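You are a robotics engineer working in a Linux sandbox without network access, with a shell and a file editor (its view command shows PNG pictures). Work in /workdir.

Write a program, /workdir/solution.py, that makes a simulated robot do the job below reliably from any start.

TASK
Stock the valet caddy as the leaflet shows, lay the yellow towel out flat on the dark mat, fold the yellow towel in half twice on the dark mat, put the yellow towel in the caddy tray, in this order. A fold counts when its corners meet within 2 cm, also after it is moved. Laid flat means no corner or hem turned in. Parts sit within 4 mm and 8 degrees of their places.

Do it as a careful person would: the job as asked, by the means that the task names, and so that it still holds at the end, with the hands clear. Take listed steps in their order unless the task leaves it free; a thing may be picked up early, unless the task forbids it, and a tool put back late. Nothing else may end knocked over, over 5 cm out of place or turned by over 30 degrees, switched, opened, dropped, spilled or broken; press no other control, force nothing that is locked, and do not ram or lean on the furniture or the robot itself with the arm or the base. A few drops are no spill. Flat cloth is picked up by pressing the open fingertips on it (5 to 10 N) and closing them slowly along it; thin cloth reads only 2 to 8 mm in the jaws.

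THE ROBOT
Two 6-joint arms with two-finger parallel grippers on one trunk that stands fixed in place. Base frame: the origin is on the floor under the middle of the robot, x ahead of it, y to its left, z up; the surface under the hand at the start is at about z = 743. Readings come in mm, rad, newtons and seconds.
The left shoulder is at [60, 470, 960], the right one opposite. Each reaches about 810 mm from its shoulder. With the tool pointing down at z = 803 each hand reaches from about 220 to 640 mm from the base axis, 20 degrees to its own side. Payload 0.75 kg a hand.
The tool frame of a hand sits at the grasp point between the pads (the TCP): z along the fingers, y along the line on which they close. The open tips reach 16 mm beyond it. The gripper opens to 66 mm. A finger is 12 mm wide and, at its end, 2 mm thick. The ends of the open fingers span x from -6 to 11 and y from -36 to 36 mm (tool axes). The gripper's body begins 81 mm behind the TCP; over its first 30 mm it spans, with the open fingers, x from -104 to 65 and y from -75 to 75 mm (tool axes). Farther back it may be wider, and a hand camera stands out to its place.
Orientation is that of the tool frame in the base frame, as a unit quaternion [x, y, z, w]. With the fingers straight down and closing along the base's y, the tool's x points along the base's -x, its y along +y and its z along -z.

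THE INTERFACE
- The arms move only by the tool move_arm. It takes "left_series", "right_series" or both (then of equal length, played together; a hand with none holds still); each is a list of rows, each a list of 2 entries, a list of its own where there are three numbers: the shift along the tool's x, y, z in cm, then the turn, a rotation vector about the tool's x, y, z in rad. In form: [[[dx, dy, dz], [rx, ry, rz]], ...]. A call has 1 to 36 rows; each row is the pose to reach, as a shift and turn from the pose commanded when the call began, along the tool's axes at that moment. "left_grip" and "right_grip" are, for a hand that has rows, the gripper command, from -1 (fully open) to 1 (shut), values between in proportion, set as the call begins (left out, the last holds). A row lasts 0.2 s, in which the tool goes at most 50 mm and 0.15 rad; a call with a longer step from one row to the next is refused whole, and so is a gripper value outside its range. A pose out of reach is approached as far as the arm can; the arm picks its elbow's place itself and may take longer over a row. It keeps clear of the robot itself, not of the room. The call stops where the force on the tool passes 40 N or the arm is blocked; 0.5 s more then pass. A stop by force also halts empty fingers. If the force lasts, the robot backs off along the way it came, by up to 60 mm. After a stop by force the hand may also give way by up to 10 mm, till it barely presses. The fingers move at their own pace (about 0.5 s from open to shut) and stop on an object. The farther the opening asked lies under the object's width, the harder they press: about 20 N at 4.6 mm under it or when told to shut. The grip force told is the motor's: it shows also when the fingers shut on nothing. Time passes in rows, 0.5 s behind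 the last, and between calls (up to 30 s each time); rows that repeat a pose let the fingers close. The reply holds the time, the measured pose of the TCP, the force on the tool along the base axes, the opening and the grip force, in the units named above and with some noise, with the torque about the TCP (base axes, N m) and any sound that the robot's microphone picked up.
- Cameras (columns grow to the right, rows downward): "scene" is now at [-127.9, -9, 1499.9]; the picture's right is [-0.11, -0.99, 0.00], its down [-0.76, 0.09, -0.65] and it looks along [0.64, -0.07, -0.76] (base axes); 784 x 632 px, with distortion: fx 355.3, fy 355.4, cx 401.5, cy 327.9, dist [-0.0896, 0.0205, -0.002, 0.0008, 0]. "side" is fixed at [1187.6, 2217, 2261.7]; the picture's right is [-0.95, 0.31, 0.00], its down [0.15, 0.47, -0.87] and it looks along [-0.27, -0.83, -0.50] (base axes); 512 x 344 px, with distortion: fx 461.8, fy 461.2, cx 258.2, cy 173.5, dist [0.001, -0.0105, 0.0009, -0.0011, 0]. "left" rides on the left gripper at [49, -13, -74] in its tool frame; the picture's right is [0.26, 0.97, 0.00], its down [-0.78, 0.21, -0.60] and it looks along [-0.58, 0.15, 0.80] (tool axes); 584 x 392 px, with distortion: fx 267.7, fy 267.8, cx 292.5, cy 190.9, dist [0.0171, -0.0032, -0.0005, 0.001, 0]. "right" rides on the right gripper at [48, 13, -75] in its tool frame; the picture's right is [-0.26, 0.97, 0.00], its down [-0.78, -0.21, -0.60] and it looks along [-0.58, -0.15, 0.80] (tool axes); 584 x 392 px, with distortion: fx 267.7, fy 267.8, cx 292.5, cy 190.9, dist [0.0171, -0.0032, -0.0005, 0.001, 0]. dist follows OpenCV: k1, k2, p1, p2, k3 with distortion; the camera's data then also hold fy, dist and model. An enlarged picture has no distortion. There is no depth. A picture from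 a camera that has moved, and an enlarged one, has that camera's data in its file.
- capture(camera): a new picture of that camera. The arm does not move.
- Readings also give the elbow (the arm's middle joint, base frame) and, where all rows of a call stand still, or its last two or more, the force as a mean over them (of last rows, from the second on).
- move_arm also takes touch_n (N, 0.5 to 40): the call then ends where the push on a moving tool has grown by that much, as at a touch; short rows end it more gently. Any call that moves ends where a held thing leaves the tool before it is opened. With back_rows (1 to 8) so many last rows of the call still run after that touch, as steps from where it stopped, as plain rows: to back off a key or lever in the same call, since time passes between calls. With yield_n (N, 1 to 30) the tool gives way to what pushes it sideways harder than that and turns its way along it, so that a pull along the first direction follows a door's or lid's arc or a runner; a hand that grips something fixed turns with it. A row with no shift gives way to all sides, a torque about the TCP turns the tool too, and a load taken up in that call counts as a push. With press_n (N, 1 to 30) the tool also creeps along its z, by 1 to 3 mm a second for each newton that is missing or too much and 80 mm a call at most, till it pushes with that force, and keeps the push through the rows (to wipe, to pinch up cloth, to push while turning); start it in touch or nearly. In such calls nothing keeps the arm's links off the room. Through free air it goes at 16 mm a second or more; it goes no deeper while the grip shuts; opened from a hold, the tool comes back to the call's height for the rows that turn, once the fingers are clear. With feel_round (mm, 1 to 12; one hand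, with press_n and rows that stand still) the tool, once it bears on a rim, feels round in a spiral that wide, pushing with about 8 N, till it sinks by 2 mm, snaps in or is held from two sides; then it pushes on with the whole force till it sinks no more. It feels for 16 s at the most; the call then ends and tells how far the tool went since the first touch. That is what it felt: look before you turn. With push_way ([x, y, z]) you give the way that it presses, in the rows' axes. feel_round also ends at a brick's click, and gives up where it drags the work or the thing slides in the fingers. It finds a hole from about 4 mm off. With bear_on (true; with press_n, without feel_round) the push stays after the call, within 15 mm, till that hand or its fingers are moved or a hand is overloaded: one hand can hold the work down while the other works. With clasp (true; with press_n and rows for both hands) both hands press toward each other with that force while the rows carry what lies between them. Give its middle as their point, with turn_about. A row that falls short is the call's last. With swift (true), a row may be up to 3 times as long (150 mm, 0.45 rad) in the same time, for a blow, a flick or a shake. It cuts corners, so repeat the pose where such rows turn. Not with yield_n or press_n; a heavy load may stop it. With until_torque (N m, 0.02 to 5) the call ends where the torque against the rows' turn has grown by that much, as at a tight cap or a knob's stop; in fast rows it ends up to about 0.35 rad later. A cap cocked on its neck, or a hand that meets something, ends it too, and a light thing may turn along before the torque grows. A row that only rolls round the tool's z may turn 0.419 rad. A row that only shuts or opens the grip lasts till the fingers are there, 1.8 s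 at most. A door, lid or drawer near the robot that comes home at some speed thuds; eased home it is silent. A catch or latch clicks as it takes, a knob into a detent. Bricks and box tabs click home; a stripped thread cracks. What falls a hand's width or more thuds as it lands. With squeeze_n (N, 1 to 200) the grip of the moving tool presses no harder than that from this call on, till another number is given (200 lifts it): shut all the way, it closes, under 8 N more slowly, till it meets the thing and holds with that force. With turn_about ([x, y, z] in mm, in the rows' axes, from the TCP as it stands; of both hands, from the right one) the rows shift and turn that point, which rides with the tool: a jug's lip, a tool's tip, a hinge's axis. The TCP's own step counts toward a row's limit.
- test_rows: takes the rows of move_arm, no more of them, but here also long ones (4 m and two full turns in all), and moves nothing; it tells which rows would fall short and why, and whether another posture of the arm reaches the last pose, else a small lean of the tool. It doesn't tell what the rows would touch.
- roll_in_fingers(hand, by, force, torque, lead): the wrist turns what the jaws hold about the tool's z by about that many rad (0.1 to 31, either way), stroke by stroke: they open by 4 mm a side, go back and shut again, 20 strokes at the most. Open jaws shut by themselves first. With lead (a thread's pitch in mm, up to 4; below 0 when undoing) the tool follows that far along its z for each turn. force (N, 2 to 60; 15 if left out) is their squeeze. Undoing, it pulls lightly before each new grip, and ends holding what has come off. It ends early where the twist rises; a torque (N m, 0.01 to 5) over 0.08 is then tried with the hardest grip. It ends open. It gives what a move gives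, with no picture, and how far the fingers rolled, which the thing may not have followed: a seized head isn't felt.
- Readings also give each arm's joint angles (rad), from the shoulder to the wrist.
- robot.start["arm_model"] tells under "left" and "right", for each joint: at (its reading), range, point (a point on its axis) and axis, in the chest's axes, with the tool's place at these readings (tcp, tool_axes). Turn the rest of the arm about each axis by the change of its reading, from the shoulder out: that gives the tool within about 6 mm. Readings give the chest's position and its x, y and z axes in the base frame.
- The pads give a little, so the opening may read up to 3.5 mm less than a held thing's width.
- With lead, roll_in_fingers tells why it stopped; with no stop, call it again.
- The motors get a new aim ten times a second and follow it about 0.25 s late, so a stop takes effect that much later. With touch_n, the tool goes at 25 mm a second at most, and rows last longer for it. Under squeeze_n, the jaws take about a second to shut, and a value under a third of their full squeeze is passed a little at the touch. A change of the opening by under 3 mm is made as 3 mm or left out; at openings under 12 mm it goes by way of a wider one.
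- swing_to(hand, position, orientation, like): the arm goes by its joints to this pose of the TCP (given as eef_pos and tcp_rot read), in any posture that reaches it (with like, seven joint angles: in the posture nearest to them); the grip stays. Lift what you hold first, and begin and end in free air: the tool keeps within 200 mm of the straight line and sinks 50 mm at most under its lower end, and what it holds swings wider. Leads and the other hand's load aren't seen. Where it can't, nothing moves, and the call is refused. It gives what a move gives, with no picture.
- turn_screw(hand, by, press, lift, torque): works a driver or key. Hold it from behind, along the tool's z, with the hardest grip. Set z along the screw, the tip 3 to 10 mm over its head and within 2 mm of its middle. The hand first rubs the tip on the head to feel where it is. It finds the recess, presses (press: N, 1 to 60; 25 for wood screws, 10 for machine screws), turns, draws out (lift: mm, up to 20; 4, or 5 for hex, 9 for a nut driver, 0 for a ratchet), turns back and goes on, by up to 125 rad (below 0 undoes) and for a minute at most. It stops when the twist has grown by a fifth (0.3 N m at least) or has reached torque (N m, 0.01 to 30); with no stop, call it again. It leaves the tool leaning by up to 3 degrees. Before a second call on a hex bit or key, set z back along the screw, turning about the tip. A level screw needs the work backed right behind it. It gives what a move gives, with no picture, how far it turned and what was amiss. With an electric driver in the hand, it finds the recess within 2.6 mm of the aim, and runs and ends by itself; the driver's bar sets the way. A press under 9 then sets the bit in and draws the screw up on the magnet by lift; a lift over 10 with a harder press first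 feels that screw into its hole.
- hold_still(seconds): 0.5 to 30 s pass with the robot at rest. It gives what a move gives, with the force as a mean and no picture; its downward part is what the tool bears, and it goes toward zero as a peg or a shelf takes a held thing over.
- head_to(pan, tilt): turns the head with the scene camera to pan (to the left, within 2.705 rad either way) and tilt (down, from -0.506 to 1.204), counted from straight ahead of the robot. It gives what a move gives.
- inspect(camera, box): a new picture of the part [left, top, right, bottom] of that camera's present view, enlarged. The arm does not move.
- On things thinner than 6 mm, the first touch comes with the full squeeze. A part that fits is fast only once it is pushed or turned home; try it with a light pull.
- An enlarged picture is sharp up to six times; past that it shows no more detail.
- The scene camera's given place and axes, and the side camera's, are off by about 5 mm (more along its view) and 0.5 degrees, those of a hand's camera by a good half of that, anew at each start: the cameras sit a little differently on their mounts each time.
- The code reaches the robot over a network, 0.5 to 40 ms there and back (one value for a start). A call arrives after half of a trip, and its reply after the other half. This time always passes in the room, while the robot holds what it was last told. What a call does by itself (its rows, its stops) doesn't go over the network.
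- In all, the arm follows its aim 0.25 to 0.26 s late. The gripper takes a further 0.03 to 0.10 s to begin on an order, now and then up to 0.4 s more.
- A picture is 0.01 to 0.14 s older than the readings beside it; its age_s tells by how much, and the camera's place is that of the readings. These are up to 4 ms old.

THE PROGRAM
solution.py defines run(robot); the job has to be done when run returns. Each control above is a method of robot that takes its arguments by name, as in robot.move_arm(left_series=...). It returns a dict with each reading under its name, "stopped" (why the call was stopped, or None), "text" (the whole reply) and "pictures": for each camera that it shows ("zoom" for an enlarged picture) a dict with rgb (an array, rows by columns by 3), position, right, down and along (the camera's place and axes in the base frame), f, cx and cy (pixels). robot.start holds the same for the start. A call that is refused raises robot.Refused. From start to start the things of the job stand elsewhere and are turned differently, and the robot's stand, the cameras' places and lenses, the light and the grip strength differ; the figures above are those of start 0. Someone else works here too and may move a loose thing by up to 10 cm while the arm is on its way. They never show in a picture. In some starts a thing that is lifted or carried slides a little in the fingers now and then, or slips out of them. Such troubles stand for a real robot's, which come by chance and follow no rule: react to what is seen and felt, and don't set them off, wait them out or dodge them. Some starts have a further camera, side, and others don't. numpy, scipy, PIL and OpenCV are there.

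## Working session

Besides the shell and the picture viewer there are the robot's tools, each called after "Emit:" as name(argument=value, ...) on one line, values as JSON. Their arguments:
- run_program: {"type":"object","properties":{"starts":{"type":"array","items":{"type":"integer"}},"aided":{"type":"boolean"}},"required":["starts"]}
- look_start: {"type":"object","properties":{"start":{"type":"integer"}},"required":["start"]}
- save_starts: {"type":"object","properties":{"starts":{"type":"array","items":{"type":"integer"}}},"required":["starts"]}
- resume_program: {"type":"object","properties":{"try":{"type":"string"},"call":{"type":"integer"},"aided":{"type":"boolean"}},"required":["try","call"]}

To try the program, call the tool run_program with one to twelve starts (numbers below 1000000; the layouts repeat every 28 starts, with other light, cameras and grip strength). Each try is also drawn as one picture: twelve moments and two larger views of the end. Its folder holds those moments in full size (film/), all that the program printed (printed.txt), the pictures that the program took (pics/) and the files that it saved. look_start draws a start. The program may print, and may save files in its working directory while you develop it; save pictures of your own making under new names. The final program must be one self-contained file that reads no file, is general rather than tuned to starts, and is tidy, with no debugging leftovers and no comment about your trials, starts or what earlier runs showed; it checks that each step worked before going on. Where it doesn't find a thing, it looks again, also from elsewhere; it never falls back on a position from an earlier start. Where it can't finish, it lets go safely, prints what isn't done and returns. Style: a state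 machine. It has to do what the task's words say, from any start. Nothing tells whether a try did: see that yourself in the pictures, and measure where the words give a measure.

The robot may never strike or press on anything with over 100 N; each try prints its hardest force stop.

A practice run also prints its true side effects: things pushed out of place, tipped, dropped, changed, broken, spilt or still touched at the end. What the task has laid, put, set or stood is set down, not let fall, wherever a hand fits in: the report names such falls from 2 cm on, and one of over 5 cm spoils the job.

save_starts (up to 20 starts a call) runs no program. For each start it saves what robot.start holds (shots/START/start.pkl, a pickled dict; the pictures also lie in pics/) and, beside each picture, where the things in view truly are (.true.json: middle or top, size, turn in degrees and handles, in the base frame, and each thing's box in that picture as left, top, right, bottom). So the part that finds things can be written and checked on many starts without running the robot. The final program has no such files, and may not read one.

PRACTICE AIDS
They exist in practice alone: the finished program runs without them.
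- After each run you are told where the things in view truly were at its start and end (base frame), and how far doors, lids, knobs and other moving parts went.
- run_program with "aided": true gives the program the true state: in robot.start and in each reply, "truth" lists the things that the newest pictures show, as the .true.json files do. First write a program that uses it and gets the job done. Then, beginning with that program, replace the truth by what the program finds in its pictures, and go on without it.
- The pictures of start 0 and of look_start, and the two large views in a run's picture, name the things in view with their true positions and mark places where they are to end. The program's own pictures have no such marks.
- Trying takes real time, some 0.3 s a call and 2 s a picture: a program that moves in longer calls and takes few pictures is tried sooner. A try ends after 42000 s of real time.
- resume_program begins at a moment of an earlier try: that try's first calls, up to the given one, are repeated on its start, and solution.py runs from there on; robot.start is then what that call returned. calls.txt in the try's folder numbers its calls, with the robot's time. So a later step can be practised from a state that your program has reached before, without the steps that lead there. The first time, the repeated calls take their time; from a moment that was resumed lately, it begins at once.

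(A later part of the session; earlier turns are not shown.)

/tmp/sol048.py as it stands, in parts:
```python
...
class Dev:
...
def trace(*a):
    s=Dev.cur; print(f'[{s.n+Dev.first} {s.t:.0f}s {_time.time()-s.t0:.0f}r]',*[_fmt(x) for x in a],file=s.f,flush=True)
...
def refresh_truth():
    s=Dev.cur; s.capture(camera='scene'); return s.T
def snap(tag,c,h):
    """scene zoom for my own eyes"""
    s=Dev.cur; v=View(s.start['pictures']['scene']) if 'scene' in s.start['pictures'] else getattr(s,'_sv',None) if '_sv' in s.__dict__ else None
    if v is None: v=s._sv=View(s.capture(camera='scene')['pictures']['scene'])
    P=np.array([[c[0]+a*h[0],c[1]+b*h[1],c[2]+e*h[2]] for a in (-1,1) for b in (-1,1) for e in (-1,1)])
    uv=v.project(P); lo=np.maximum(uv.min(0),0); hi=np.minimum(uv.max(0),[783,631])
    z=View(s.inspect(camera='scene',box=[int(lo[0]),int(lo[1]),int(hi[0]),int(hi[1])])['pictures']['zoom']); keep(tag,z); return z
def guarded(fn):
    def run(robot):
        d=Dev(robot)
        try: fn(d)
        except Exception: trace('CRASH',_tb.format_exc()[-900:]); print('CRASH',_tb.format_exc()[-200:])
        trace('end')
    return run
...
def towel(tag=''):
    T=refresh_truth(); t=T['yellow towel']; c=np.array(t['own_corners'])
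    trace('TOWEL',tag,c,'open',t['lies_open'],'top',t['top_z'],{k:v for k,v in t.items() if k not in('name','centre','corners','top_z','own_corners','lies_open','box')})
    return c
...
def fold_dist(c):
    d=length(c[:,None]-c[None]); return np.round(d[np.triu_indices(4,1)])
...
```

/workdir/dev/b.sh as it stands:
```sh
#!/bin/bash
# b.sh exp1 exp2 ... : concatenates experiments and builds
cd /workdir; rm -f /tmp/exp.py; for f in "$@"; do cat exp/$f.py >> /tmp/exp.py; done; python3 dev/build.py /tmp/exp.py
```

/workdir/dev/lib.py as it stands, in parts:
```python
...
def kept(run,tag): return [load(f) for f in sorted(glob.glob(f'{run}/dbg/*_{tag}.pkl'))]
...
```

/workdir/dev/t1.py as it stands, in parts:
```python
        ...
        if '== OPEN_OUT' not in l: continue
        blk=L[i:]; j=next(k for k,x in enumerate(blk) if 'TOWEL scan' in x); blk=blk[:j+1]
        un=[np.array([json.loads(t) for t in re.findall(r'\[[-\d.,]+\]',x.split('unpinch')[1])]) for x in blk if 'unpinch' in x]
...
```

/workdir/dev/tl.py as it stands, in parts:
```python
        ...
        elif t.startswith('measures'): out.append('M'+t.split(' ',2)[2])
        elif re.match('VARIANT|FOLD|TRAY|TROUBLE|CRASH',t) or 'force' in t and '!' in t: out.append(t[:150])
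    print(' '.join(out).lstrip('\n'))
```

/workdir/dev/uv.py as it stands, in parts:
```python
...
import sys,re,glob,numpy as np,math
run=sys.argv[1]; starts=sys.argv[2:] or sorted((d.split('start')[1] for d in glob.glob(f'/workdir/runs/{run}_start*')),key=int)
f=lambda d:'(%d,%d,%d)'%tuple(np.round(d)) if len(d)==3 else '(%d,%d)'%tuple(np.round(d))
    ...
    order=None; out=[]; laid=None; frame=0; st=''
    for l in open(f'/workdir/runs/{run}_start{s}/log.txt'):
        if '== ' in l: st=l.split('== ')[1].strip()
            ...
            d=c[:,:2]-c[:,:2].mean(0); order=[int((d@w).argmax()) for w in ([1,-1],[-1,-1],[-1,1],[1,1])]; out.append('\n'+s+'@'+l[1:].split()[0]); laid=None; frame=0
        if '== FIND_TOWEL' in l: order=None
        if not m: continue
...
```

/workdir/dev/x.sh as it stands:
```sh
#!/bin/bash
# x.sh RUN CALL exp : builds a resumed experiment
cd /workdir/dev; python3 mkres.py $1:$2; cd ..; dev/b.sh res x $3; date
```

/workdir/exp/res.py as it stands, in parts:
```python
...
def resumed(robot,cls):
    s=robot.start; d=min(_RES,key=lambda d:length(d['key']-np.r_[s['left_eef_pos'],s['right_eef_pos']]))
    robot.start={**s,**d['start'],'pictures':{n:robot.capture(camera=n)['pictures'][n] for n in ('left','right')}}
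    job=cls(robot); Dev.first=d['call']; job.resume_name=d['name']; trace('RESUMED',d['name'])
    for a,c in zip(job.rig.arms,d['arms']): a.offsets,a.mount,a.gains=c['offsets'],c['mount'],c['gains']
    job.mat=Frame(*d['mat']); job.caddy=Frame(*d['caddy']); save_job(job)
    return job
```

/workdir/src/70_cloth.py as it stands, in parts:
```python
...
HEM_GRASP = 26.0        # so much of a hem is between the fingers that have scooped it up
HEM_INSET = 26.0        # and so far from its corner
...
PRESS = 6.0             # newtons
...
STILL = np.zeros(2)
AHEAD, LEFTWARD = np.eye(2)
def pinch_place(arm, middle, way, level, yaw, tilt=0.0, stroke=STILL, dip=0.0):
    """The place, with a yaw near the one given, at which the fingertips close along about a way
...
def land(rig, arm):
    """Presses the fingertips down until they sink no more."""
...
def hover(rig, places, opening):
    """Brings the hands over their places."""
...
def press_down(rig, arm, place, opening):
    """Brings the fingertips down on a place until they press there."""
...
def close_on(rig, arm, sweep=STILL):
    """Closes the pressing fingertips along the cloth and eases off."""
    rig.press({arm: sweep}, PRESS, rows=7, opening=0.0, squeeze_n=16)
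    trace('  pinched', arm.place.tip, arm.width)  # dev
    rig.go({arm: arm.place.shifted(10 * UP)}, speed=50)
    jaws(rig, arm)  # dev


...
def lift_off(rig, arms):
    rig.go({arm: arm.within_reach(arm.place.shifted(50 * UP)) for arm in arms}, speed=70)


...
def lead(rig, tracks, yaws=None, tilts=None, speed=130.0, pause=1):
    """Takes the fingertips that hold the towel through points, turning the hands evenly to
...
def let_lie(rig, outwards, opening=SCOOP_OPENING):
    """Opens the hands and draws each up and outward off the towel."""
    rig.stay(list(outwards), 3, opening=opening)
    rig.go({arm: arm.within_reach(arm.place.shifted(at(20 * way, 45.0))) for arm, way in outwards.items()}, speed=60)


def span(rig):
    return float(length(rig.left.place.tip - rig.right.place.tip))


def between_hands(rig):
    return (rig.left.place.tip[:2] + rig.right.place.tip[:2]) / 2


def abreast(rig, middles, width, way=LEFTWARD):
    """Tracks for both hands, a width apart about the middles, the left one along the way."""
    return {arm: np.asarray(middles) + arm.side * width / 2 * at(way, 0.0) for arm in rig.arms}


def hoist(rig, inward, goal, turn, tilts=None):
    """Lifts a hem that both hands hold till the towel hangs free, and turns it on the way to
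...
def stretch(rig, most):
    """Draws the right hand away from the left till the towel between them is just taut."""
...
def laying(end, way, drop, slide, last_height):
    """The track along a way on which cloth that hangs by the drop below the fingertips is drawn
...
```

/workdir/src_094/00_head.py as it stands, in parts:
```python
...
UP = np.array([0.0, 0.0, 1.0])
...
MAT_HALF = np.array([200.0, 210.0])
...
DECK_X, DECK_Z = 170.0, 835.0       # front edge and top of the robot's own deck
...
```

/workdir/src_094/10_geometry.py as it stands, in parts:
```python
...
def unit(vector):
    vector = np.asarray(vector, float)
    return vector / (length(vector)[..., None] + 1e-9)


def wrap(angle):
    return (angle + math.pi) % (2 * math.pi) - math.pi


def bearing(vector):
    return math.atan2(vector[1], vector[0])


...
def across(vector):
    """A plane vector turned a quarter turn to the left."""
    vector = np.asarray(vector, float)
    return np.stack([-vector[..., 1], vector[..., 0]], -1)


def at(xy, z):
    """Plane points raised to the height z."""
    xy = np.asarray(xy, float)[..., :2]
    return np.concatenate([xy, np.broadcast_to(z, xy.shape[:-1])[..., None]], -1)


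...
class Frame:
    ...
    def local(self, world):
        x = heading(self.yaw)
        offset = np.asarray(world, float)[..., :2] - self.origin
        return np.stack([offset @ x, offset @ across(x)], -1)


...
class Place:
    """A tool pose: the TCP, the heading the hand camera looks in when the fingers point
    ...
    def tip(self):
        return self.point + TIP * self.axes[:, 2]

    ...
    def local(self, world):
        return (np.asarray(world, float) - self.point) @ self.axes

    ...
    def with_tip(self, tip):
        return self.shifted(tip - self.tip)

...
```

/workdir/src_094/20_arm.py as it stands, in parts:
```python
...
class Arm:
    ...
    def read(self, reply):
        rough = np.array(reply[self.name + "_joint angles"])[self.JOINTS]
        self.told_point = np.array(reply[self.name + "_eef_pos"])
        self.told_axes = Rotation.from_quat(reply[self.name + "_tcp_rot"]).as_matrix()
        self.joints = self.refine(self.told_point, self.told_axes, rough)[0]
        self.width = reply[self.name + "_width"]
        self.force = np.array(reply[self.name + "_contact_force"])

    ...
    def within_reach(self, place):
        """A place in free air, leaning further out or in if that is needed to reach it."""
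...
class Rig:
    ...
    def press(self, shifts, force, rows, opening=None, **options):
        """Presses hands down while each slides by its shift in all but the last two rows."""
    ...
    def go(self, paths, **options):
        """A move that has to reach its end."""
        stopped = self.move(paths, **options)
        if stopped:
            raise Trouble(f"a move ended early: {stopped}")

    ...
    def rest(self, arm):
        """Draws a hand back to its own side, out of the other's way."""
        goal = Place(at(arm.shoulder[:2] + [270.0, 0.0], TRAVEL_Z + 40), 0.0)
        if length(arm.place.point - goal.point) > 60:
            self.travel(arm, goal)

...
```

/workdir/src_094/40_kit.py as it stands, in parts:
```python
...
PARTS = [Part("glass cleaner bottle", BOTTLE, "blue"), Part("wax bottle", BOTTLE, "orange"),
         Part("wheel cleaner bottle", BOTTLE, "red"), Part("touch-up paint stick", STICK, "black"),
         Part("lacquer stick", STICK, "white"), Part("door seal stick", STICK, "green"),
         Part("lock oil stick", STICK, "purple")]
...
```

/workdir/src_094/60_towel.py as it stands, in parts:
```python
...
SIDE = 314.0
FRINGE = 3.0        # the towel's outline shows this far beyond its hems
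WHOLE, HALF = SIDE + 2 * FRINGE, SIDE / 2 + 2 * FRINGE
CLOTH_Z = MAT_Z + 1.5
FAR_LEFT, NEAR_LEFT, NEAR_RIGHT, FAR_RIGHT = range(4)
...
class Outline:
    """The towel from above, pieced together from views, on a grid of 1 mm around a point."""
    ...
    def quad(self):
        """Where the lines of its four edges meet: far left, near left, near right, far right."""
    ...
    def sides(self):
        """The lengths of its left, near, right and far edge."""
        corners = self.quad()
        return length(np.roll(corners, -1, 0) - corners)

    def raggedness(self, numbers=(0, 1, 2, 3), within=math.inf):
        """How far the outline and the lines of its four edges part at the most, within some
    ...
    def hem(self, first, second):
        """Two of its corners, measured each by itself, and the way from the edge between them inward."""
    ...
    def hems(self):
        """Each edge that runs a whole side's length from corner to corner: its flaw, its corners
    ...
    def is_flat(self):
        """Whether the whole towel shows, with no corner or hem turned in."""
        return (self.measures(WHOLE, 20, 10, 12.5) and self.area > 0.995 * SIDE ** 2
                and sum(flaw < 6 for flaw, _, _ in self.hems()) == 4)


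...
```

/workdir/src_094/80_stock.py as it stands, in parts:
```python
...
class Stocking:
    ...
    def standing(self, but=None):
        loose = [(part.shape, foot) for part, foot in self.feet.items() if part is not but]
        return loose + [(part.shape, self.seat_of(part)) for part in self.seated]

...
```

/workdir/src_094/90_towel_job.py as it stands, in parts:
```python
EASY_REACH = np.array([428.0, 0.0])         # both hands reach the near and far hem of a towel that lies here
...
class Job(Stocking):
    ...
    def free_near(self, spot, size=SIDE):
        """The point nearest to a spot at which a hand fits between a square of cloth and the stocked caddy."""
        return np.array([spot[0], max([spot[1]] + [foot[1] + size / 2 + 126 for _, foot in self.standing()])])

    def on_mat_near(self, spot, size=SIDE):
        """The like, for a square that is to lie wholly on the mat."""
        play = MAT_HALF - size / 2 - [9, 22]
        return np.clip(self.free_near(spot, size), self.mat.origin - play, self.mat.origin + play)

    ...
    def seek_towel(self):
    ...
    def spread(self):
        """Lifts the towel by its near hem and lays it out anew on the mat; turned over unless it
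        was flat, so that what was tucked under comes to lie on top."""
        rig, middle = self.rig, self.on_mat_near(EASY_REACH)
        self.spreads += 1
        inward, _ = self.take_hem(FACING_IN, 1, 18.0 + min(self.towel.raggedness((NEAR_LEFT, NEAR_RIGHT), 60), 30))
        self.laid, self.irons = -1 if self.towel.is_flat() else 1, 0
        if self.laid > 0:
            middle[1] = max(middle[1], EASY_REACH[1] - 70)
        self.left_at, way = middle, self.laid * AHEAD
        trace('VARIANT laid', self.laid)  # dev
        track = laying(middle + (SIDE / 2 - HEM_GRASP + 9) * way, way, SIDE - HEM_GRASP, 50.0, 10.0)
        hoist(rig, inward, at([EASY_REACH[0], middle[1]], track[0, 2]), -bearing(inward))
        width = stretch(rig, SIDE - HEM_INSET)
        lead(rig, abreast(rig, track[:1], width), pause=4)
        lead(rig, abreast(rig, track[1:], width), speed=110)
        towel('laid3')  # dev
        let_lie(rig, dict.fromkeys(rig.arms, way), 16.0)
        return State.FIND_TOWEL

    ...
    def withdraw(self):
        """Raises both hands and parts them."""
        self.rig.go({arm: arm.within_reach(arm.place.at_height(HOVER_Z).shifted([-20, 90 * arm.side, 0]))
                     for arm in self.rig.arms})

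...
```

```bash
cd /workdir; cat > dev/sq.py <<'EOF'
"""sq.py RUN [starts]: very short sequence of the towel states"""
import sys,re,glob
run=sys.argv[1]; starts=sys.argv[2:] or sorted((d.split('start')[1] for d in glob.glob(f'/workdir/runs/{run}_start*')),key=int)
N=dict(DRAW_OUT='D',DOUBLE='',TAKE_SECOND='',OPEN_OUT='O',IRON='I',SPREAD='S',FOLD_ONCE='F1',TURN_TOWEL='T',FOLD_AGAIN='F2',STOW='ST',CHECK_TRAY='C',FIND_TOWEL='')
for s in starts:
    L=open(f'/workdir/runs/{run}_start{s}/log.txt').read().split('\n'); out=[]; on=False; lk=0
    for l in L:
        m=re.match(r'\[(\d+) (\d+)s (\d+)r\] (.*)',l)
        if not m: continue
        t=m[4].strip()
        if t=='== FIND_TOWEL': on=True
        if t.startswith('=='):
            st=t[3:]
            if on and N.get(st,st): out.append(N.get(st,st))
        elif t.startswith('TOWEL scan'):
            o=float(t.split('open ')[1].split()[0])
            if o>.55: out.append(f'{m[1]}:{round(o*100)}')
        elif t.startswith('lacks') and st=='FIND_TOWEL' and '-q' not in sys.argv: out[-1]+=re.sub(r'\.0+','',t[6:])
        elif t.startswith('VARIANT laid'): out[-1]+='+-'['-' in t]
        elif re.match('TROUBLE|CRASH',t): out.append('!'+' '.join(t.split()[-3:]))
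        elif t=='end': out.append(m[3]+'r')
    print(s,' '.join(out))
EOF
python3 dev/sq.py 094; python3 dev/uv.py 094 | cut -c1-260 | grep -v "held3\|   in "
```

```text
224 D O 458:75[4,5,15] I 487:77[21,1,-2] I 515:78[11,9,17] S !hands would meet 524:78[10,10,18] S !hands would meet 533:78[10,10,18] D O 618:86[57,5,40] I 663:90[41,5,13] I 710:88[40,8,13] S+ 748:88[54,16,33] I 759:88[54,15,32] I 793:87[51,0,35] S+ 830:96[7,4,3][15,9,5,8] I !hand fell short 852:96[6,4,3][10,13,6,8] I 879:90[19,6,5] D O 967:89[20,47,33] I 1027:90[16,41,13] I 1088:81[46,68,25] 4198r
225 D O 444:75[15,4,34] I 491:77[-4,19,43] I 535:78[-6,0,38] D O 631:91[40,6,26] I 676:81[47,20,28] I 737:85[41,-10,15] S+ 771:89[30,-2,20] I !hands would meet !hands would meet !hands would meet !hands would meet !hands would meet !hands would meet !hands would meet !hands would meet !hands would meet !hands would meet !hands would meet !hands would meet !hands would meet !hands would meet !hands would meet !hands would meet !hands would meet !hands would meet !hands would meet !hands would meet !hands would meet 2947r
227 ![197. 346. 740.] ![197. 346. 740.] ![197. 346. 740.] ![197. 346. 740.] D O 855:85[-6,-2,13] I 886:86[-8,-6,3][56,15,9,16] I 954:88[12,3,6] S+ 991:96[14,13,10] I 1042:93[2,0,10] I 1061:93[2,-1,9][15,14,16,2] S+ 1100:95[11,8,5] I 1135:95[-3,2,8][0,14,5,18] I 1182:89[4,14,18] D !catch the towel 1203:89[4,4,12] D O 1293:92[17,2,16] I 1343:91[13,3,22] I 1389:90[14,7,18] S+ 1435:96[4,-1,3][7,26,9,5] I 1470:90[19,2,9] I 1501:84[52,5,19] S+ 1544:96[9,14,7] I 1579:93[3,3,9][21,9,17,4] I 1626:88[14,13,18] 4767r
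228 D O 451:62 D O 537:95[2,5,15] I 569:94[5,7,16] I 601:94[6,6,16] S+ 643:95[12,12,9] I !hands would meet !hands would meet !hands would meet !hands would meet !hands would meet !hands would meet !hands would meet !hands would meet !hands would meet !hands would meet !hands would meet !hands would meet !hands would meet !hands would meet !hands would meet !hands would meet !hands would meet !hands would meet !hands would meet !hands would meet !hands would meet 2239r
229 D !by a corner D O 472:88[22,1,28] I 518:92[80,-1,0] I 549:92[82,0,0] S+ 586:77[25,26,28] I 617:77[28,27,28] I 648:71[32,28,33] D O 739:78[42,17,31] I 799:80[20,10,11] I 840:75[16,14,36] D !by a corner D !hand fell short 924:57 D !catch the towel 4154r
230 D O 456:98[-5,-1,2][8,0,4,6] F1 T F2 ST C D D O 808:96[-3,-3,8][14,5,3,4] I 839:93[11,-3,4] I 869:94[6,-3,3][6,15,4,15] S+ 908:97[3,9,2][4,3,7,16] I 944:93[2,2,4][11,5,26,6] I 972:88[2,22,9] S+ 1012:97[17,1,5] I 1043:93[2,1,9][1,17,7,13] I 1090:94[5,5,9][15,0,10,7] 3954r
232 !in its hole !where it was !where it was !in its hole D O 655:82[52,33,53] I 716:82[69,11,38] I 781:74 D O 870:81[66,23,52] I 934:81[73,8,52] I D O 1067:91[9,7,10] I 1098:93[14,9,1] I 1132:93[7,9,4][7,27,18,35] S+ 1167:94[1,6,8][16,6,41,12] I 1213:85[14,29,33] I 1261:91[4,-3,14] S+ 1296:95[13,14,11] I 1359:91[12,11,5] I 1409:91[11,6,15] 4899r
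235 D O 455:86[17,17,22] I 516:90[-10,-1,-9][33,8,8,35] I 566:85[8,23,12] S+ 608:97[10,1,-2] I 639:95[2,2,2][7,17,24,9] I 685:90[5,17,7] S+ 727:97[14,12,3] I 777:94[2,1,9][11,16,11,15] I 824:91[10,10,17] D O 912:87[39,10,26] I 973:88[43,7,6] I 1002:81[70,11,12] D !it was laid D !by a corner D O 1150:81 4393r
237 D O 454:96[2,4,19] I 483:93[3,6,15] I 516:94[5,6,20] S+ 557:96[10,15,11] I 618:94[7,4,2][13,7,13,5] I 649:95[2,-2,12] S+ 690:98[3,6,2][4,2,6,15] I 721:92[1,14,16] I 755:94[6,-2,10] D O 846:89[11,46,32] I 909:92[3,37,14] I 955:81[7,63,22] D O 1043:86[44,21,42] I 1110:84[50,18,50] I 1169:60 4363r
243 D O 456:92[1,37,23] I 502:89[19,15,5] I 551:92[1,-9,5][11,17,8,22] S+ 593:99[10,-2,-2] I 628:87[58,7,11] I 659:90[23,6,9] S+ 699:98[2,7,0][14,3,4,11] I 733:94[10,14,11] I 766:94[-2,15,8] D O 855:93[-1,0,13] I 890:94[1,2,12] I 923:94[2,3,13] S+ 966:94[10,1,6] I 999:92[-3,2,8][3,25,4,14] I 1048:84[24,16,32] S+ 1088:96[-1,3,4][22,4,4,16] I 1137:91[8,11,18] I 1172:92[10,1,17] 4081r
244 D O 429:96[1,4,15] I 459:98[-1,3,-1][8,21,7,4] I 487:91[7,5,13] S+ ![601. 48. 769.] 527:91[8,33,13] I 559:96[6,-1,2][10,16,10,2] I 586:89[18,3,9] D !catch the towel 602:89[16,3,9] D O 691:90[26,17,28] I 757:89[19,14,22] I 815:87[33,3,24] S+ 856:90[30,2,22] I 872:90[30,1,24] I 888:90[30,1,22] S+ 924:95[16,14,14] I 934:95[15,14,12] I 965:90[19,12,20] D O 1051:90[9,12,29] I 1100:90[6,16,23] I 1148:88[12,42,18] S+ ![601. 45. 769.] 1190:84[35,36,29] I 1241:84[26,28,27] I 1288:81[22,53,25] 4990r
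246 D O 447:97[5,0,4][13,9,4,3] I 477:96[12,2,6] I 508:93[3,5,6][21,10,11,5] S !hands would meet 518:93[4,5,7][18,10,13,4] S+ 556:96[11,6,10] I 587:94[1,3,12] I 600:94[3,5,13] D O 696:97[3,-1,1][18,5,2,1] I 730:92[12,3,6] I 762:92[7,1,5][12,13,4,18] S+ 795:98[2,-2,1][10,5,4,5] F1 T F2 ST C D D !it was laid 4025r
230@456 rough 2-1(22,-2,-3) 3-4(-4,-5,13) fold1 2-1(25,-6,-2) 3-4(6,0,10) turned 2-1(10,6,5) 3-4(-3,-3,8) held 2-1(10,6,5) 3-4(1,0,11) 
   placed (-24,3,-1) (-13,-22,23) (-15,-22,12) 
   rough (-25,3,0) (-5,0,2) (-12,-13,7) 
   fold2 (-24,3,0) (-3,8,-2) (-12,-9,5) 
   tray (-57,-49,-3) (4,-2,1) (-5,-17,6)
246@795 rough 2-1(-4,1,15) 3-4(-14,1,12) fold1 2-1(7,-4,13) 3-4(-1,6,15) turned 2-1(-7,2,11) 3-4(-13,1,17) held 2-1(-3,-3,11) 3-4(-10,-7,11) 
   placed (13,2,-10) (-3,-24,12) (7,-30,0) 
   rough (14,0,-8) (10,1,-3) (15,-18,8) 
   fold2 (18,-1,-3) (21,2,-4) (27,-8,2) 
   tray (20,-13,-8) (10,-12,-2) (15,-15,6)
```

```bash
cd /workdir; grep -h STROKE runs/094_start243/log.txt | sed 's/\.[0-9]\+//g' | cut -c1-150 | sed -n '1,9p'; cat dev/vk.py; cat dev/vs.py
```

```text
[472 768s 1238r]   STROKE right [349,-70,744] [-86,-62] went [-81,-56,0] [9,10,7] holder [486,26,746] [-0,0,-0] [-6,7,13]
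[488 802s 1315r]   STROKE right [334,1,747] [-74,-2] went [-63,-1,-0] [13,6,9] holder [507,4,746] [-0,-0,-0] [-10,8,12]
[519 859s 1431r]   STROKE right [281,113,749] [-29,-3] went [-15,-5,-0] [12,7,5] holder [447,124,745] [-0,-0,-0] [-1,2,15]
[534 890s 1504r]   STROKE left [294,-149,750] [-33,-2] went [-21,1,-0] [9,-3,8] holder [464,-138,745] [-0,0,0] [-1,-1,14]
[610 1039s 1849r]   STROKE left [547,116,749] [45,12] went [48,3,1] [-13,1,6] holder [382,74,746] [2,1,0] [-5,-9,11]
[645 1113s 1961r]   STROKE left [532,116,752] [72,17] went [76,12,-1] [-13,3,6] holder [367,79,747] [0,0,-0] [-4,-5,12]
[717 1258s 2234r]   STROKE left [551,120,746] [37,43] went [39,38,0] [-13,2,7] holder [432,4,746] [0,0,0] [-9,-13,12]
[750 1320s 2326r]   STROKE left [583,121,751] [21,6] went [26,1,0] [-15,5,8] holder [416,76,748] [-0,0,0] [-5,-10,11]
[873 1574s 2966r]   STROKE left [313,-4,748] [-53,0] went [-47,3,-1] [11,-3,6] holder [488,-7,745] [-0,0,0] [-9,-9,14]
"""vk.py [tags] [cols] : the newest run's kept pictures"""
from lib import *
import glob
r=sorted(glob.glob('/workdir/runs/*'))[-1]; r=runs(int(os.path.basename(r)[:3]))[0]
tags=(sys.argv[1] if len(sys.argv)>1 else 'jaws,p,peer').split(',')
ks=sorted([k for t in tags for k in kept(r,t)],key=lambda k:k['n'])
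grid([k['obj'].rgb for k in ks],int(sys.argv[2]) if len(sys.argv)>2 else min(4,len(ks)),'/workdir/view/a.png',size=(330,222))
"""vs.py RUN cols size mm start:call,call ... : top views of the scans nearest after those calls"""
from vout import *
n,cols,sz,mm=map(int,sys.argv[1:5]); ims=[];lab=[]
for a in sys.argv[5:]:
    s,cs=a.split(':'); ks=kept(f'/workdir/runs/{n:03d}_start{s}','scan')
    for c in map(int,cs.split(',')):
        k=next(k for k in ks if k['n']>=c); im,o=draw(k['obj'],k['around'],k['truth'] if 'yellow towel' in k['truth'] else None,mm,marks=False); ims.append(im); lab.append(f"{s} n{k['n']}")
grid(ims,cols,'/workdir/view/a.png',size=(sz,sz),labels=lab)
```

```bash
cd /workdir/dev; python3 vs.py 94 4 330 420 243:456,502,551,593,628,659,699,733 237:454,483 224:458 235:455
```

```text
(no output)
```

View /workdir/view/a.png

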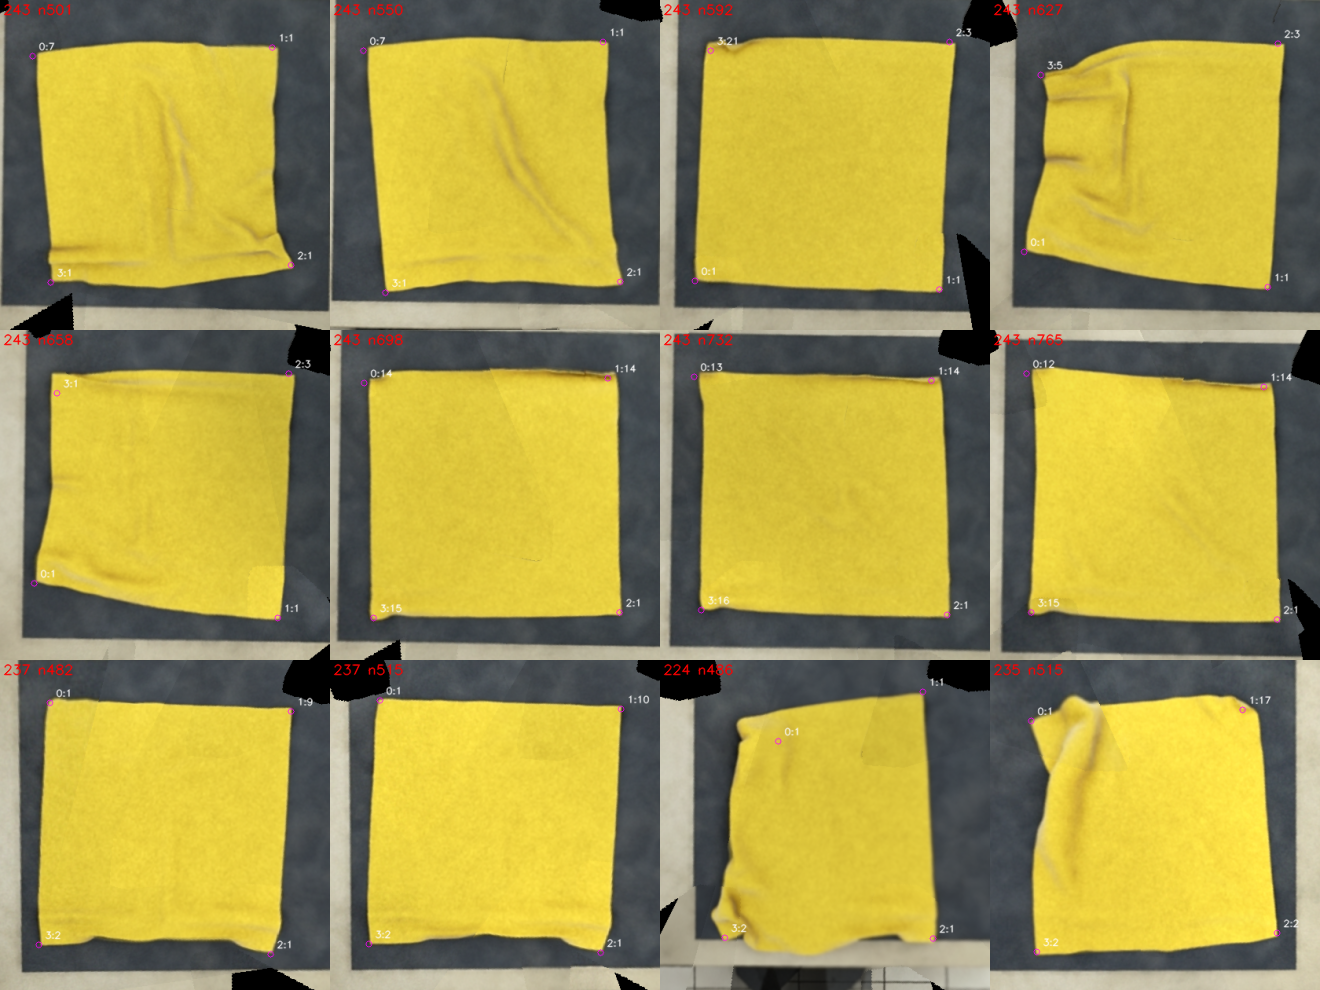

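```bash
cd /workdir/dev; python3 vs.py 94 5 300 380 224:747,829 227:990,1099,1434,1543 228:642 230:907,1011 232:1166,1295 235:607,726 237:556,689 243:965,1087 244:923 246:555,794; cat > t.py <<'EOF'
from lib import *
for a in '224:747,829 227:990,1099,1434,1543 228:642 230:907,1011 232:1166,1295 235:607,726 237:556,689 243:592,698,965,1087 244:923 246:555,794'.split():
    s,cs=a.split(':'); ks=kept(f'/workdir/runs/094_start{s}','scan')
    for c in map(int,cs.split(',')):
        k=next(k for k in ks if k['n']>=c); o=Outline(k['obj'],k['around'])
        print(s,c,k['truth']['yellow towel']['lies_open'],'F' if o.is_flat() else '-',np.round(o.sides()-WHOLE).astype(int),round(o.raggedness()),round(o.area/SIDE**2,3),[round(f) for f,_,_ in o.hems()])
EOF
python3 t.py
```

```text
224 747 0.88 - [-62 -10  -4   7] 13 0.928 [3, 7, 6]
224 829 0.96 - [-9  3 -2 -4] 7 1.023 [4, 3, 4, 7]
227 990 0.96 - [ -7  -7 -16  -3] 7 0.995 [5, 2, 8, 7]
227 1099 0.95 - [-13  -2 -10  -8] 7 0.993 [3, 4, 9, 8]
227 1434 0.96 - [-15  -6   3  -3] 19 1.004 [3, 2]
227 1543 0.96 F [-10   0  -9  -2] 7 1.005 [5, 4, 2, 4]
228 642 0.95 F [ -6  -2 -14   0] 9 1.004 [2, 4, 6, 5]
230 907 0.97 - [-3 -6 -6  3] 10 1.025 [2, 3, 7, 4]
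230 1011 0.97 F [-14  -7   3   2] 10 1.016 [3, 5, 5, 5]
232 1166 0.94 - [ -2  -6 -16   1] 38 0.991 []
232 1295 0.95 - [-14  -2 -17  -2] 8 0.992 [7, 4, 7, 8]
235 607 0.97 - [-3 -4  2  1] 22 1.026 [3, 5]
235 726 0.97 - [-9 -1 -5 -3] 16 1.007 [5, 3, 6, 6]
237 556 0.96 F [-12  -4 -14  -1] 3 0.995 [5, 2, 4, 5]
237 689 0.98 - [-5  0 -4 -5] 14 1.023 [5, 3, 3, 5]
243 592 0.99 F [-4 -5  2 -2] 11 1.025 [3, 2, 3, 5]
243 698 0.98 - [-6 -2 -2 -1] 11 1.023 [6, 6, 5, 8]
243 965 0.94 - [-10 -26 -10   7] 11 0.984 [4, 2, 5, 5]
243 1087 0.96 - [ -2  -6  -8 -11] 20 1.002 [2, 7, 3, 5]
244 923 0.95 - [-17  -1 -13  -5] 3 0.987 [6, 1, 6, 7]
246 555 0.96 - [  0  -7 -17   0] 14 1.008 [2, 4, 8, 7]
246 794 0.98 F [-2 -1 -4 -6] 7 1.025 [3, 4, 4, 4]
```

View /workdir/view/a.png

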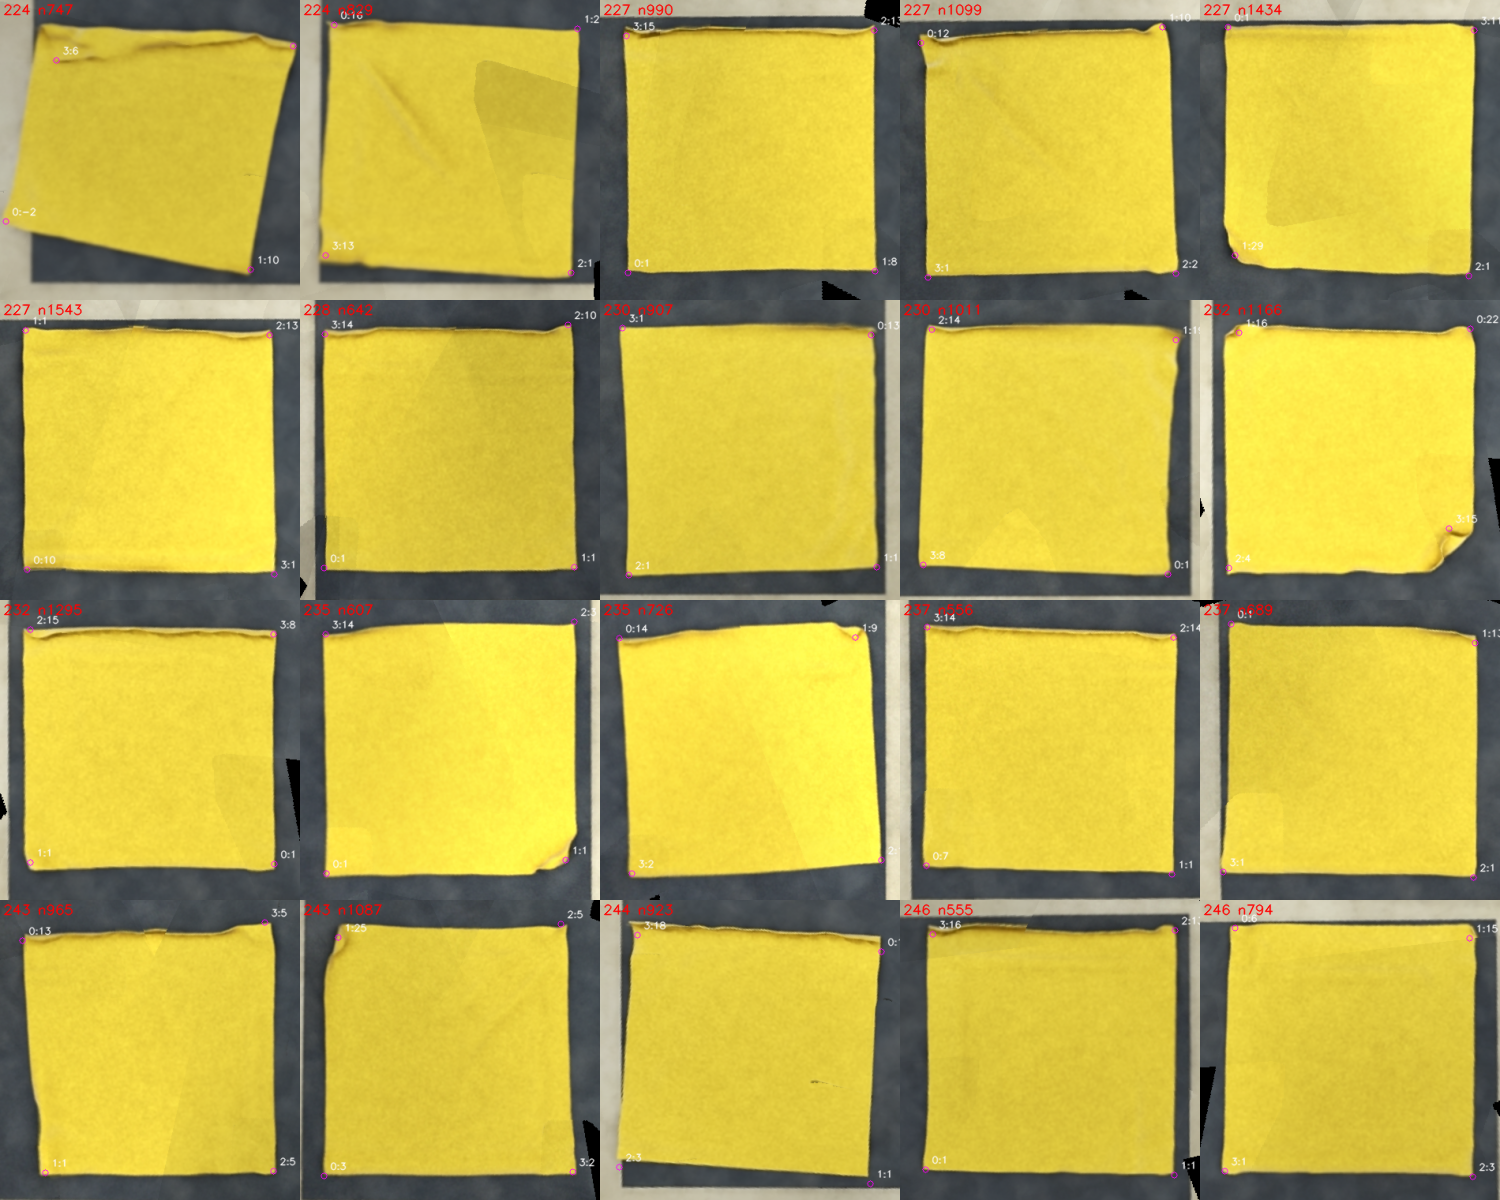

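```bash
cd /workdir; for r in runs/0[0-9][0-9]_start*; do echo ${r:5:3} $r; done | sort -u -k1,1 | while read n r; do [ -f $r/solution.py ] && grep -ohE "^ *def \w+" $r/solution.py | awk -v n=$n '{print $2, n}'; done | sort -k1,1 -k2,2n | awk '{if($1!=p){if(p)print f"-"l":"p; p=$1;f=$2}; l=$2} END{print f"-"l":"p}' | grep -v -- "-09[34]:" | sort | sed 's/^0//;s/-0/-/' | tr '\n' ' ' | cut -c1-3500; grep -n '"""' src_048/90_towel_job.py | cut -c1-170 | tail -14
```

```text
05-05:proj 05-05:zoom 10-10:rep 12-18:setup 13-44:take 14-14:hold 14-14:to 15-15:do 18-18:overhead 19-19:best_pair 19-19:both 19-19:confirm_seated 19-19:stock 19-19:towel_part 19-39:pinch_places 21-39:hand_turned 21-39:near_edge 24-39:box_of 24-39:place_at 26-39:tilted 26-39:view 27-27:trial 28-39:quad_of 31-39:laying2 34-34:grab 35-45:test 36-37:pin 36-37:stroke 40-43:dent 40-43:lies_flat 40-43:plan_corners 40-46:take_corners 40-46:towel_spot 41-43:drag 41-43:hem_of 41-43:respread 44-44:beside_hem 44-44:hem_scoop 44-44:low 44-44:plan_scoops 44-46:brush_off 45-46:onward 45-46:plan_pinches 45-46:tracks 45-47:meeting_points 45-60:stack 45-74:P 47-47:scoop_places 47-66:tray_landing 47-81:best_hem 48-58:lower_corners 48-81:lay_out 48-81:smooth_corner 54-58:see 55-57:see2 59-60:fold_over 61-80:sideways_folds 61-81:hem_places 74-74:ok 79-79:pair 90-92:arc 90-92:stow2 90-92:uv 
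221:        each hand holds it from its corner, along that way and to the left of it."""
239:        """Strokes a corner of the towel's outline flat."""
247:        """Lifts the towel by a hem, lays its lower half down away from the robot, and comes
248:        back to lay the held hem on the other one."""
280:        """For each hand the corner on its side of the hem that has been laid near a point.
281:        A tilted hand does not see its corner, so the other one leans back to see it."""
300:        """Lays the near hem on the far one."""
316:        """The corner of the folded towel at which its own four corners lie."""
320:        """Lays the end that both hands reach on the other one."""
336:        """The yaw, the way and the last point with which the right hand lays the folded towel
337:        squarely into the tray, if it takes it at a place."""
353:        """Takes the folded towel by its four corners and lays it into the tray."""
397:        """Puts down the towel, however it hangs from the hands, where both reach it."""
408:        """Puts down whatever the hands hold."""
```

```bash
cd /workdir/dev; python3 vs.py 94 6 250 400 224:457,617,966 225:443,630 227:854,1292 228:450,536 229:471,738 230:807 232:654,869,1066 235:454,911 237:845,1042 243:455,854 244:428,690,1050; grep -h "ERR held" ../runs/089_start*/log.txt ../runs/094_start*/log.txt | awk '{print $9}' | tr '\n' ' '; cat mkres.py | head -20 | cut -c1-200
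```

```text
[2.20,2.20] [2.20,1.90] [9.20,2.00] [2.20,1.80] [2.50,2.50] [2.00,2.30] [2.90,2.00] [2.30,2.90] [2.40,2.40] [3.10,9.20] [2.40,2.40] [2.90,1.80] [2.50,1.90] [2.80,2.80] [2.40,2.30] [2.80,10.40] """mkres.py run:call ... -> exp/res.py, the calibration that resumed experiments need"""
from lib import *
import base64
out=[]
for a in sys.argv[1:]:
    run,call=a.split(':'); r='/workdir/runs/'+run; d=pickle.load(open(r+'/job.pkl','rb'))
    off=d.get('first',0)
    rep=[c[3] for c in calls(r) if c[0]+off<=int(call) and 'left_eef_pos' in c[3]][-1]
    st={k:d['start'][k] for k in ('arm_model','chest position')}
    out.append(dict(key=np.r_[rep['left_eef_pos'],rep['right_eef_pos']],start=st,arms=d['arms'],mat=d['mat'],caddy=d['caddy'],call=int(call),name=a))
open('/workdir/exp/res.py','w').write('''
import base64 as _b
_RES=_pickle.loads(_b.b64decode(%r))
def resumed(robot,cls):
    s=robot.start; d=min(_RES,key=lambda d:length(d['key']-np.r_[s['left_eef_pos'],s['right_eef_pos']]))
    robot.start={**s,**d['start'],'pictures':{n:robot.capture(camera=n)['pictures'][n] for n in ('left','right')}}
    job=cls(robot); Dev.first=d['call']; job.resume_name=d['name']; trace('RESUMED',d['name'])
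    for a,c in zip(job.rig.arms,d['arms']): a.offsets,a.mount,a.gains=c['offsets'],c['mount'],c['gains']
    job.mat=Frame(*d['mat']); job.caddy=Frame(*d['caddy']); save_job(job)
    return job
```

View /workdir/view/a.png

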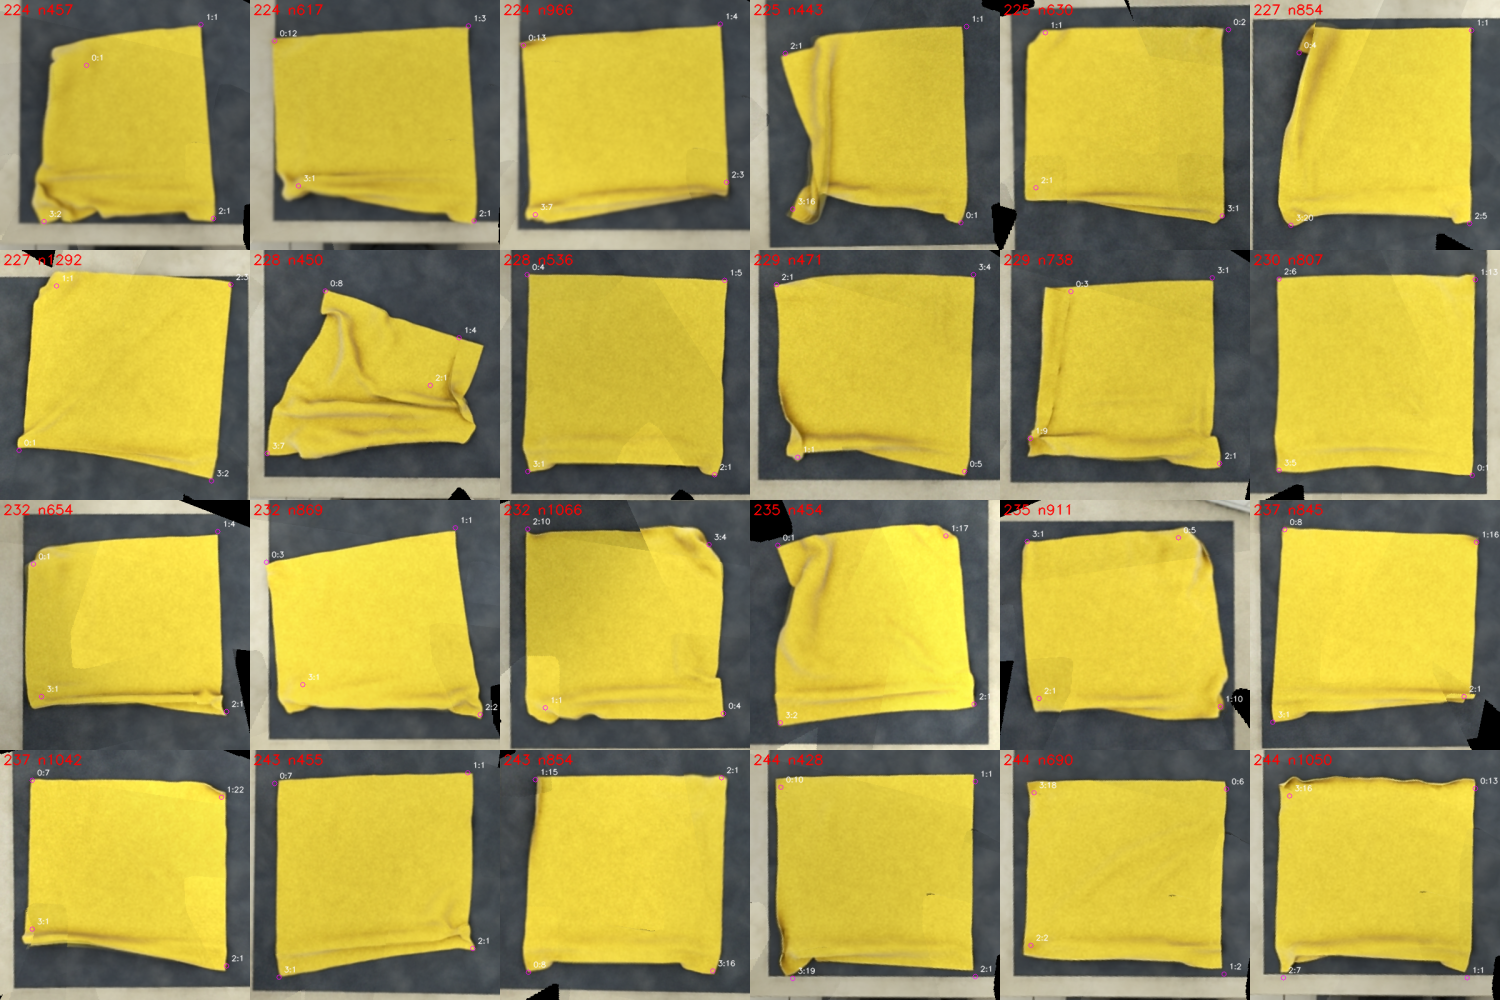

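```bash
cd /workdir; cp exp/x.py exp/x_old.py; cat > exp/x.py <<'EOF'
def begin(robot):
    job=resumed(robot,Job); T=refresh_truth()
    job.layout={p:job.caddy.local(T[p.name]['centre']) for p in PARTS}; job.seated=list(PARTS)
    for a in job.rig.arms: a.obstacles=job.standing()
    job.left_at=np.array(T['yellow towel']['centre'][:2]); job.towel=True; job.cycle=0; Dev.jaws=False
    return job,job.rig,*job.rig.arms
def VARIANT(job): return 0
def top_view(job,tag='end',h=180):
    job.rig.go({a:a.within_reach(Place(at([300,330*a.side],950.),a.place.yaw)) for a in job.rig.arms})
    c=towel(tag); trace('FOLD',fold_dist(c)); T=Dev.cur.T['yellow towel']; snap('p',at(np.array(T['centre']),750.),(h,h,10))
def pinch2(rig,places,opening):
    for arm in places: rig.rest(arm)
    hover(rig,places,opening)
    for arm,place in places.items():
        press_down(rig,arm,place,opening); a=arm.place.tip; close_on(rig,arm); trace('ERR pinch',a-place.tip,arm.place.tip-place.tip,arm.width)
def lift_fold(job,shift=0.,opening=44.,inset=50.,slide=30.):
    rig=job.rig; L,R=rig.arms; q=job.towel.quad(); mids=[(q[0]+q[1])/2,(q[2]+q[3])/2]; line=unit(mids[0]-mids[1]); inward=-across(line)
    places={a:pinch_place(a,m-a.side*inset*line+shift*inward,inward,CLOTH_Z,-math.pi/2) for a,m in zip(rig.arms,mids)}
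    for arm in places: rig.rest(arm)
    hover(rig,places,opening)
    for arm,place in places.items(): press_down(rig,arm,place,opening)
    trace('ERR landed',*[a.place.tip-p.tip for a,p in places.items()],*[a.place.lean for a in places])
    rig.press(dict.fromkeys(rig.arms,STILL),PRESS,rows=4)
    rig.press(dict.fromkeys(rig.arms,STILL),PRESS,rows=7,opening=0.,squeeze_n=16)
    trace('ERR shut',*[a.place.tip-p.tip for a,p in places.items()],L.width,R.width); towel('held')
    end = job.free_near([DECK_X + 112 + SIDE / 2, min(-85, job.mat.origin[1] + MAT_HALF[1] - SIDE / 2 + 12)], 2 * HEM_GRASP)
    track = laying(end, -LEFTWARD, SIDE / 2 - opening/2, slide, 12.0); job.left_at=end+SIDE/6*LEFTWARD
    width=hoist(rig,STILL,track[0],wrap(math.pi/2-bearing(inward)),{L:.25}); towel('hung'); snap('p', track[0] - 70 * UP, (170, 120, 80)); trace('ERR',L.width,R.width)
    lead(rig, abreast(rig, track[1:], width, -AHEAD), speed=70); towel('laid')
    let_lie(rig, dict.fromkeys(rig.arms, -LEFTWARD)); job.withdraw()
def relay(job,angle,flap,opening,inset,h0,back,pull,drag,taut=False):
    rig=job.rig; corners,inward=job.towel.hem(NEAR_LEFT,NEAR_RIGHT); places={}; outs={}
    for arm,c in zip(rig.arms,corners):
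        along=-arm.side*across(inward); d=math.cos(angle)*inward+math.sin(angle)*along; n=along if angle<.5 else inward
        places[arm]=pinch_place(arm,c+FRINGE*(inward+along)+(flap+opening/2)*d+inset*n,d,CLOTH_Z-.5*(flap<0),-arm.side*(math.pi/2-angle),dip=.033*(flap<0))
        outs[arm]=-math.cos(angle)*AHEAD+arm.side*math.sin(angle)*LEFTWARD
    pinch2(rig,places,opening); towel('held')
    middle=job.on_mat_near(EASY_REACH); job.left_at=middle; g=(flap+opening)*math.cos(angle)+inset*(angle>1)
    track=laying(middle-(SIDE/2-g-drag)*AHEAD,-AHEAD,SIDE-g,50.,h0)
    width=hoist(rig,inward,at([EASY_REACH[0],middle[1]],track[0,2]),-bearing(inward))
    if taut: width=stretch(rig,SIDE-HEM_INSET)
    snap('p',at(between_hands(rig),930.),(40,170,170))
    lead(rig,abreast(rig,track[:1],width),pause=4); lead(rig,abreast(rig,track[1:],width),speed=110)
    see=lambda t:(towel(t),snap('p',at(between_hands(rig),760.),(70,180,30)))
    see('low')
    rig.go({a:a.place.with_tip(at(a.place.tip[:2]-back*w,CLOTH_Z+6)) for a,w in outs.items()},speed=50,pause=1)
    for a in outs: land(rig,a)
    see('landed')
    for o in np.linspace(0,opening,3)[1:]: rig.press({a:(opening/4+3)*w for a,w in outs.items()},PRESS,rows=4,opening=o)
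    rig.press({a:pull*w-drag*AHEAD for a,w in outs.items()},PRESS-2,rows=4+int((pull+drag)/12)); trace('ERR',span(rig))
    lift_off(rig,outs)
EOF
cat > exp/x7.py <<'EOF'
def main(robot):
    job,rig,L,R=begin(robot); job.seek_towel(); towel('flat')
    lift_fold(job); top_view(job)
run=guarded(main)
EOF
grep -n "== FOLD_ONCE" runs/094_start230/log.txt; dev/x.sh 094_start230 456 x7
```

```text
355:[456 736s 1215r] == FOLD_ONCE
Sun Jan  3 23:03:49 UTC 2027
```

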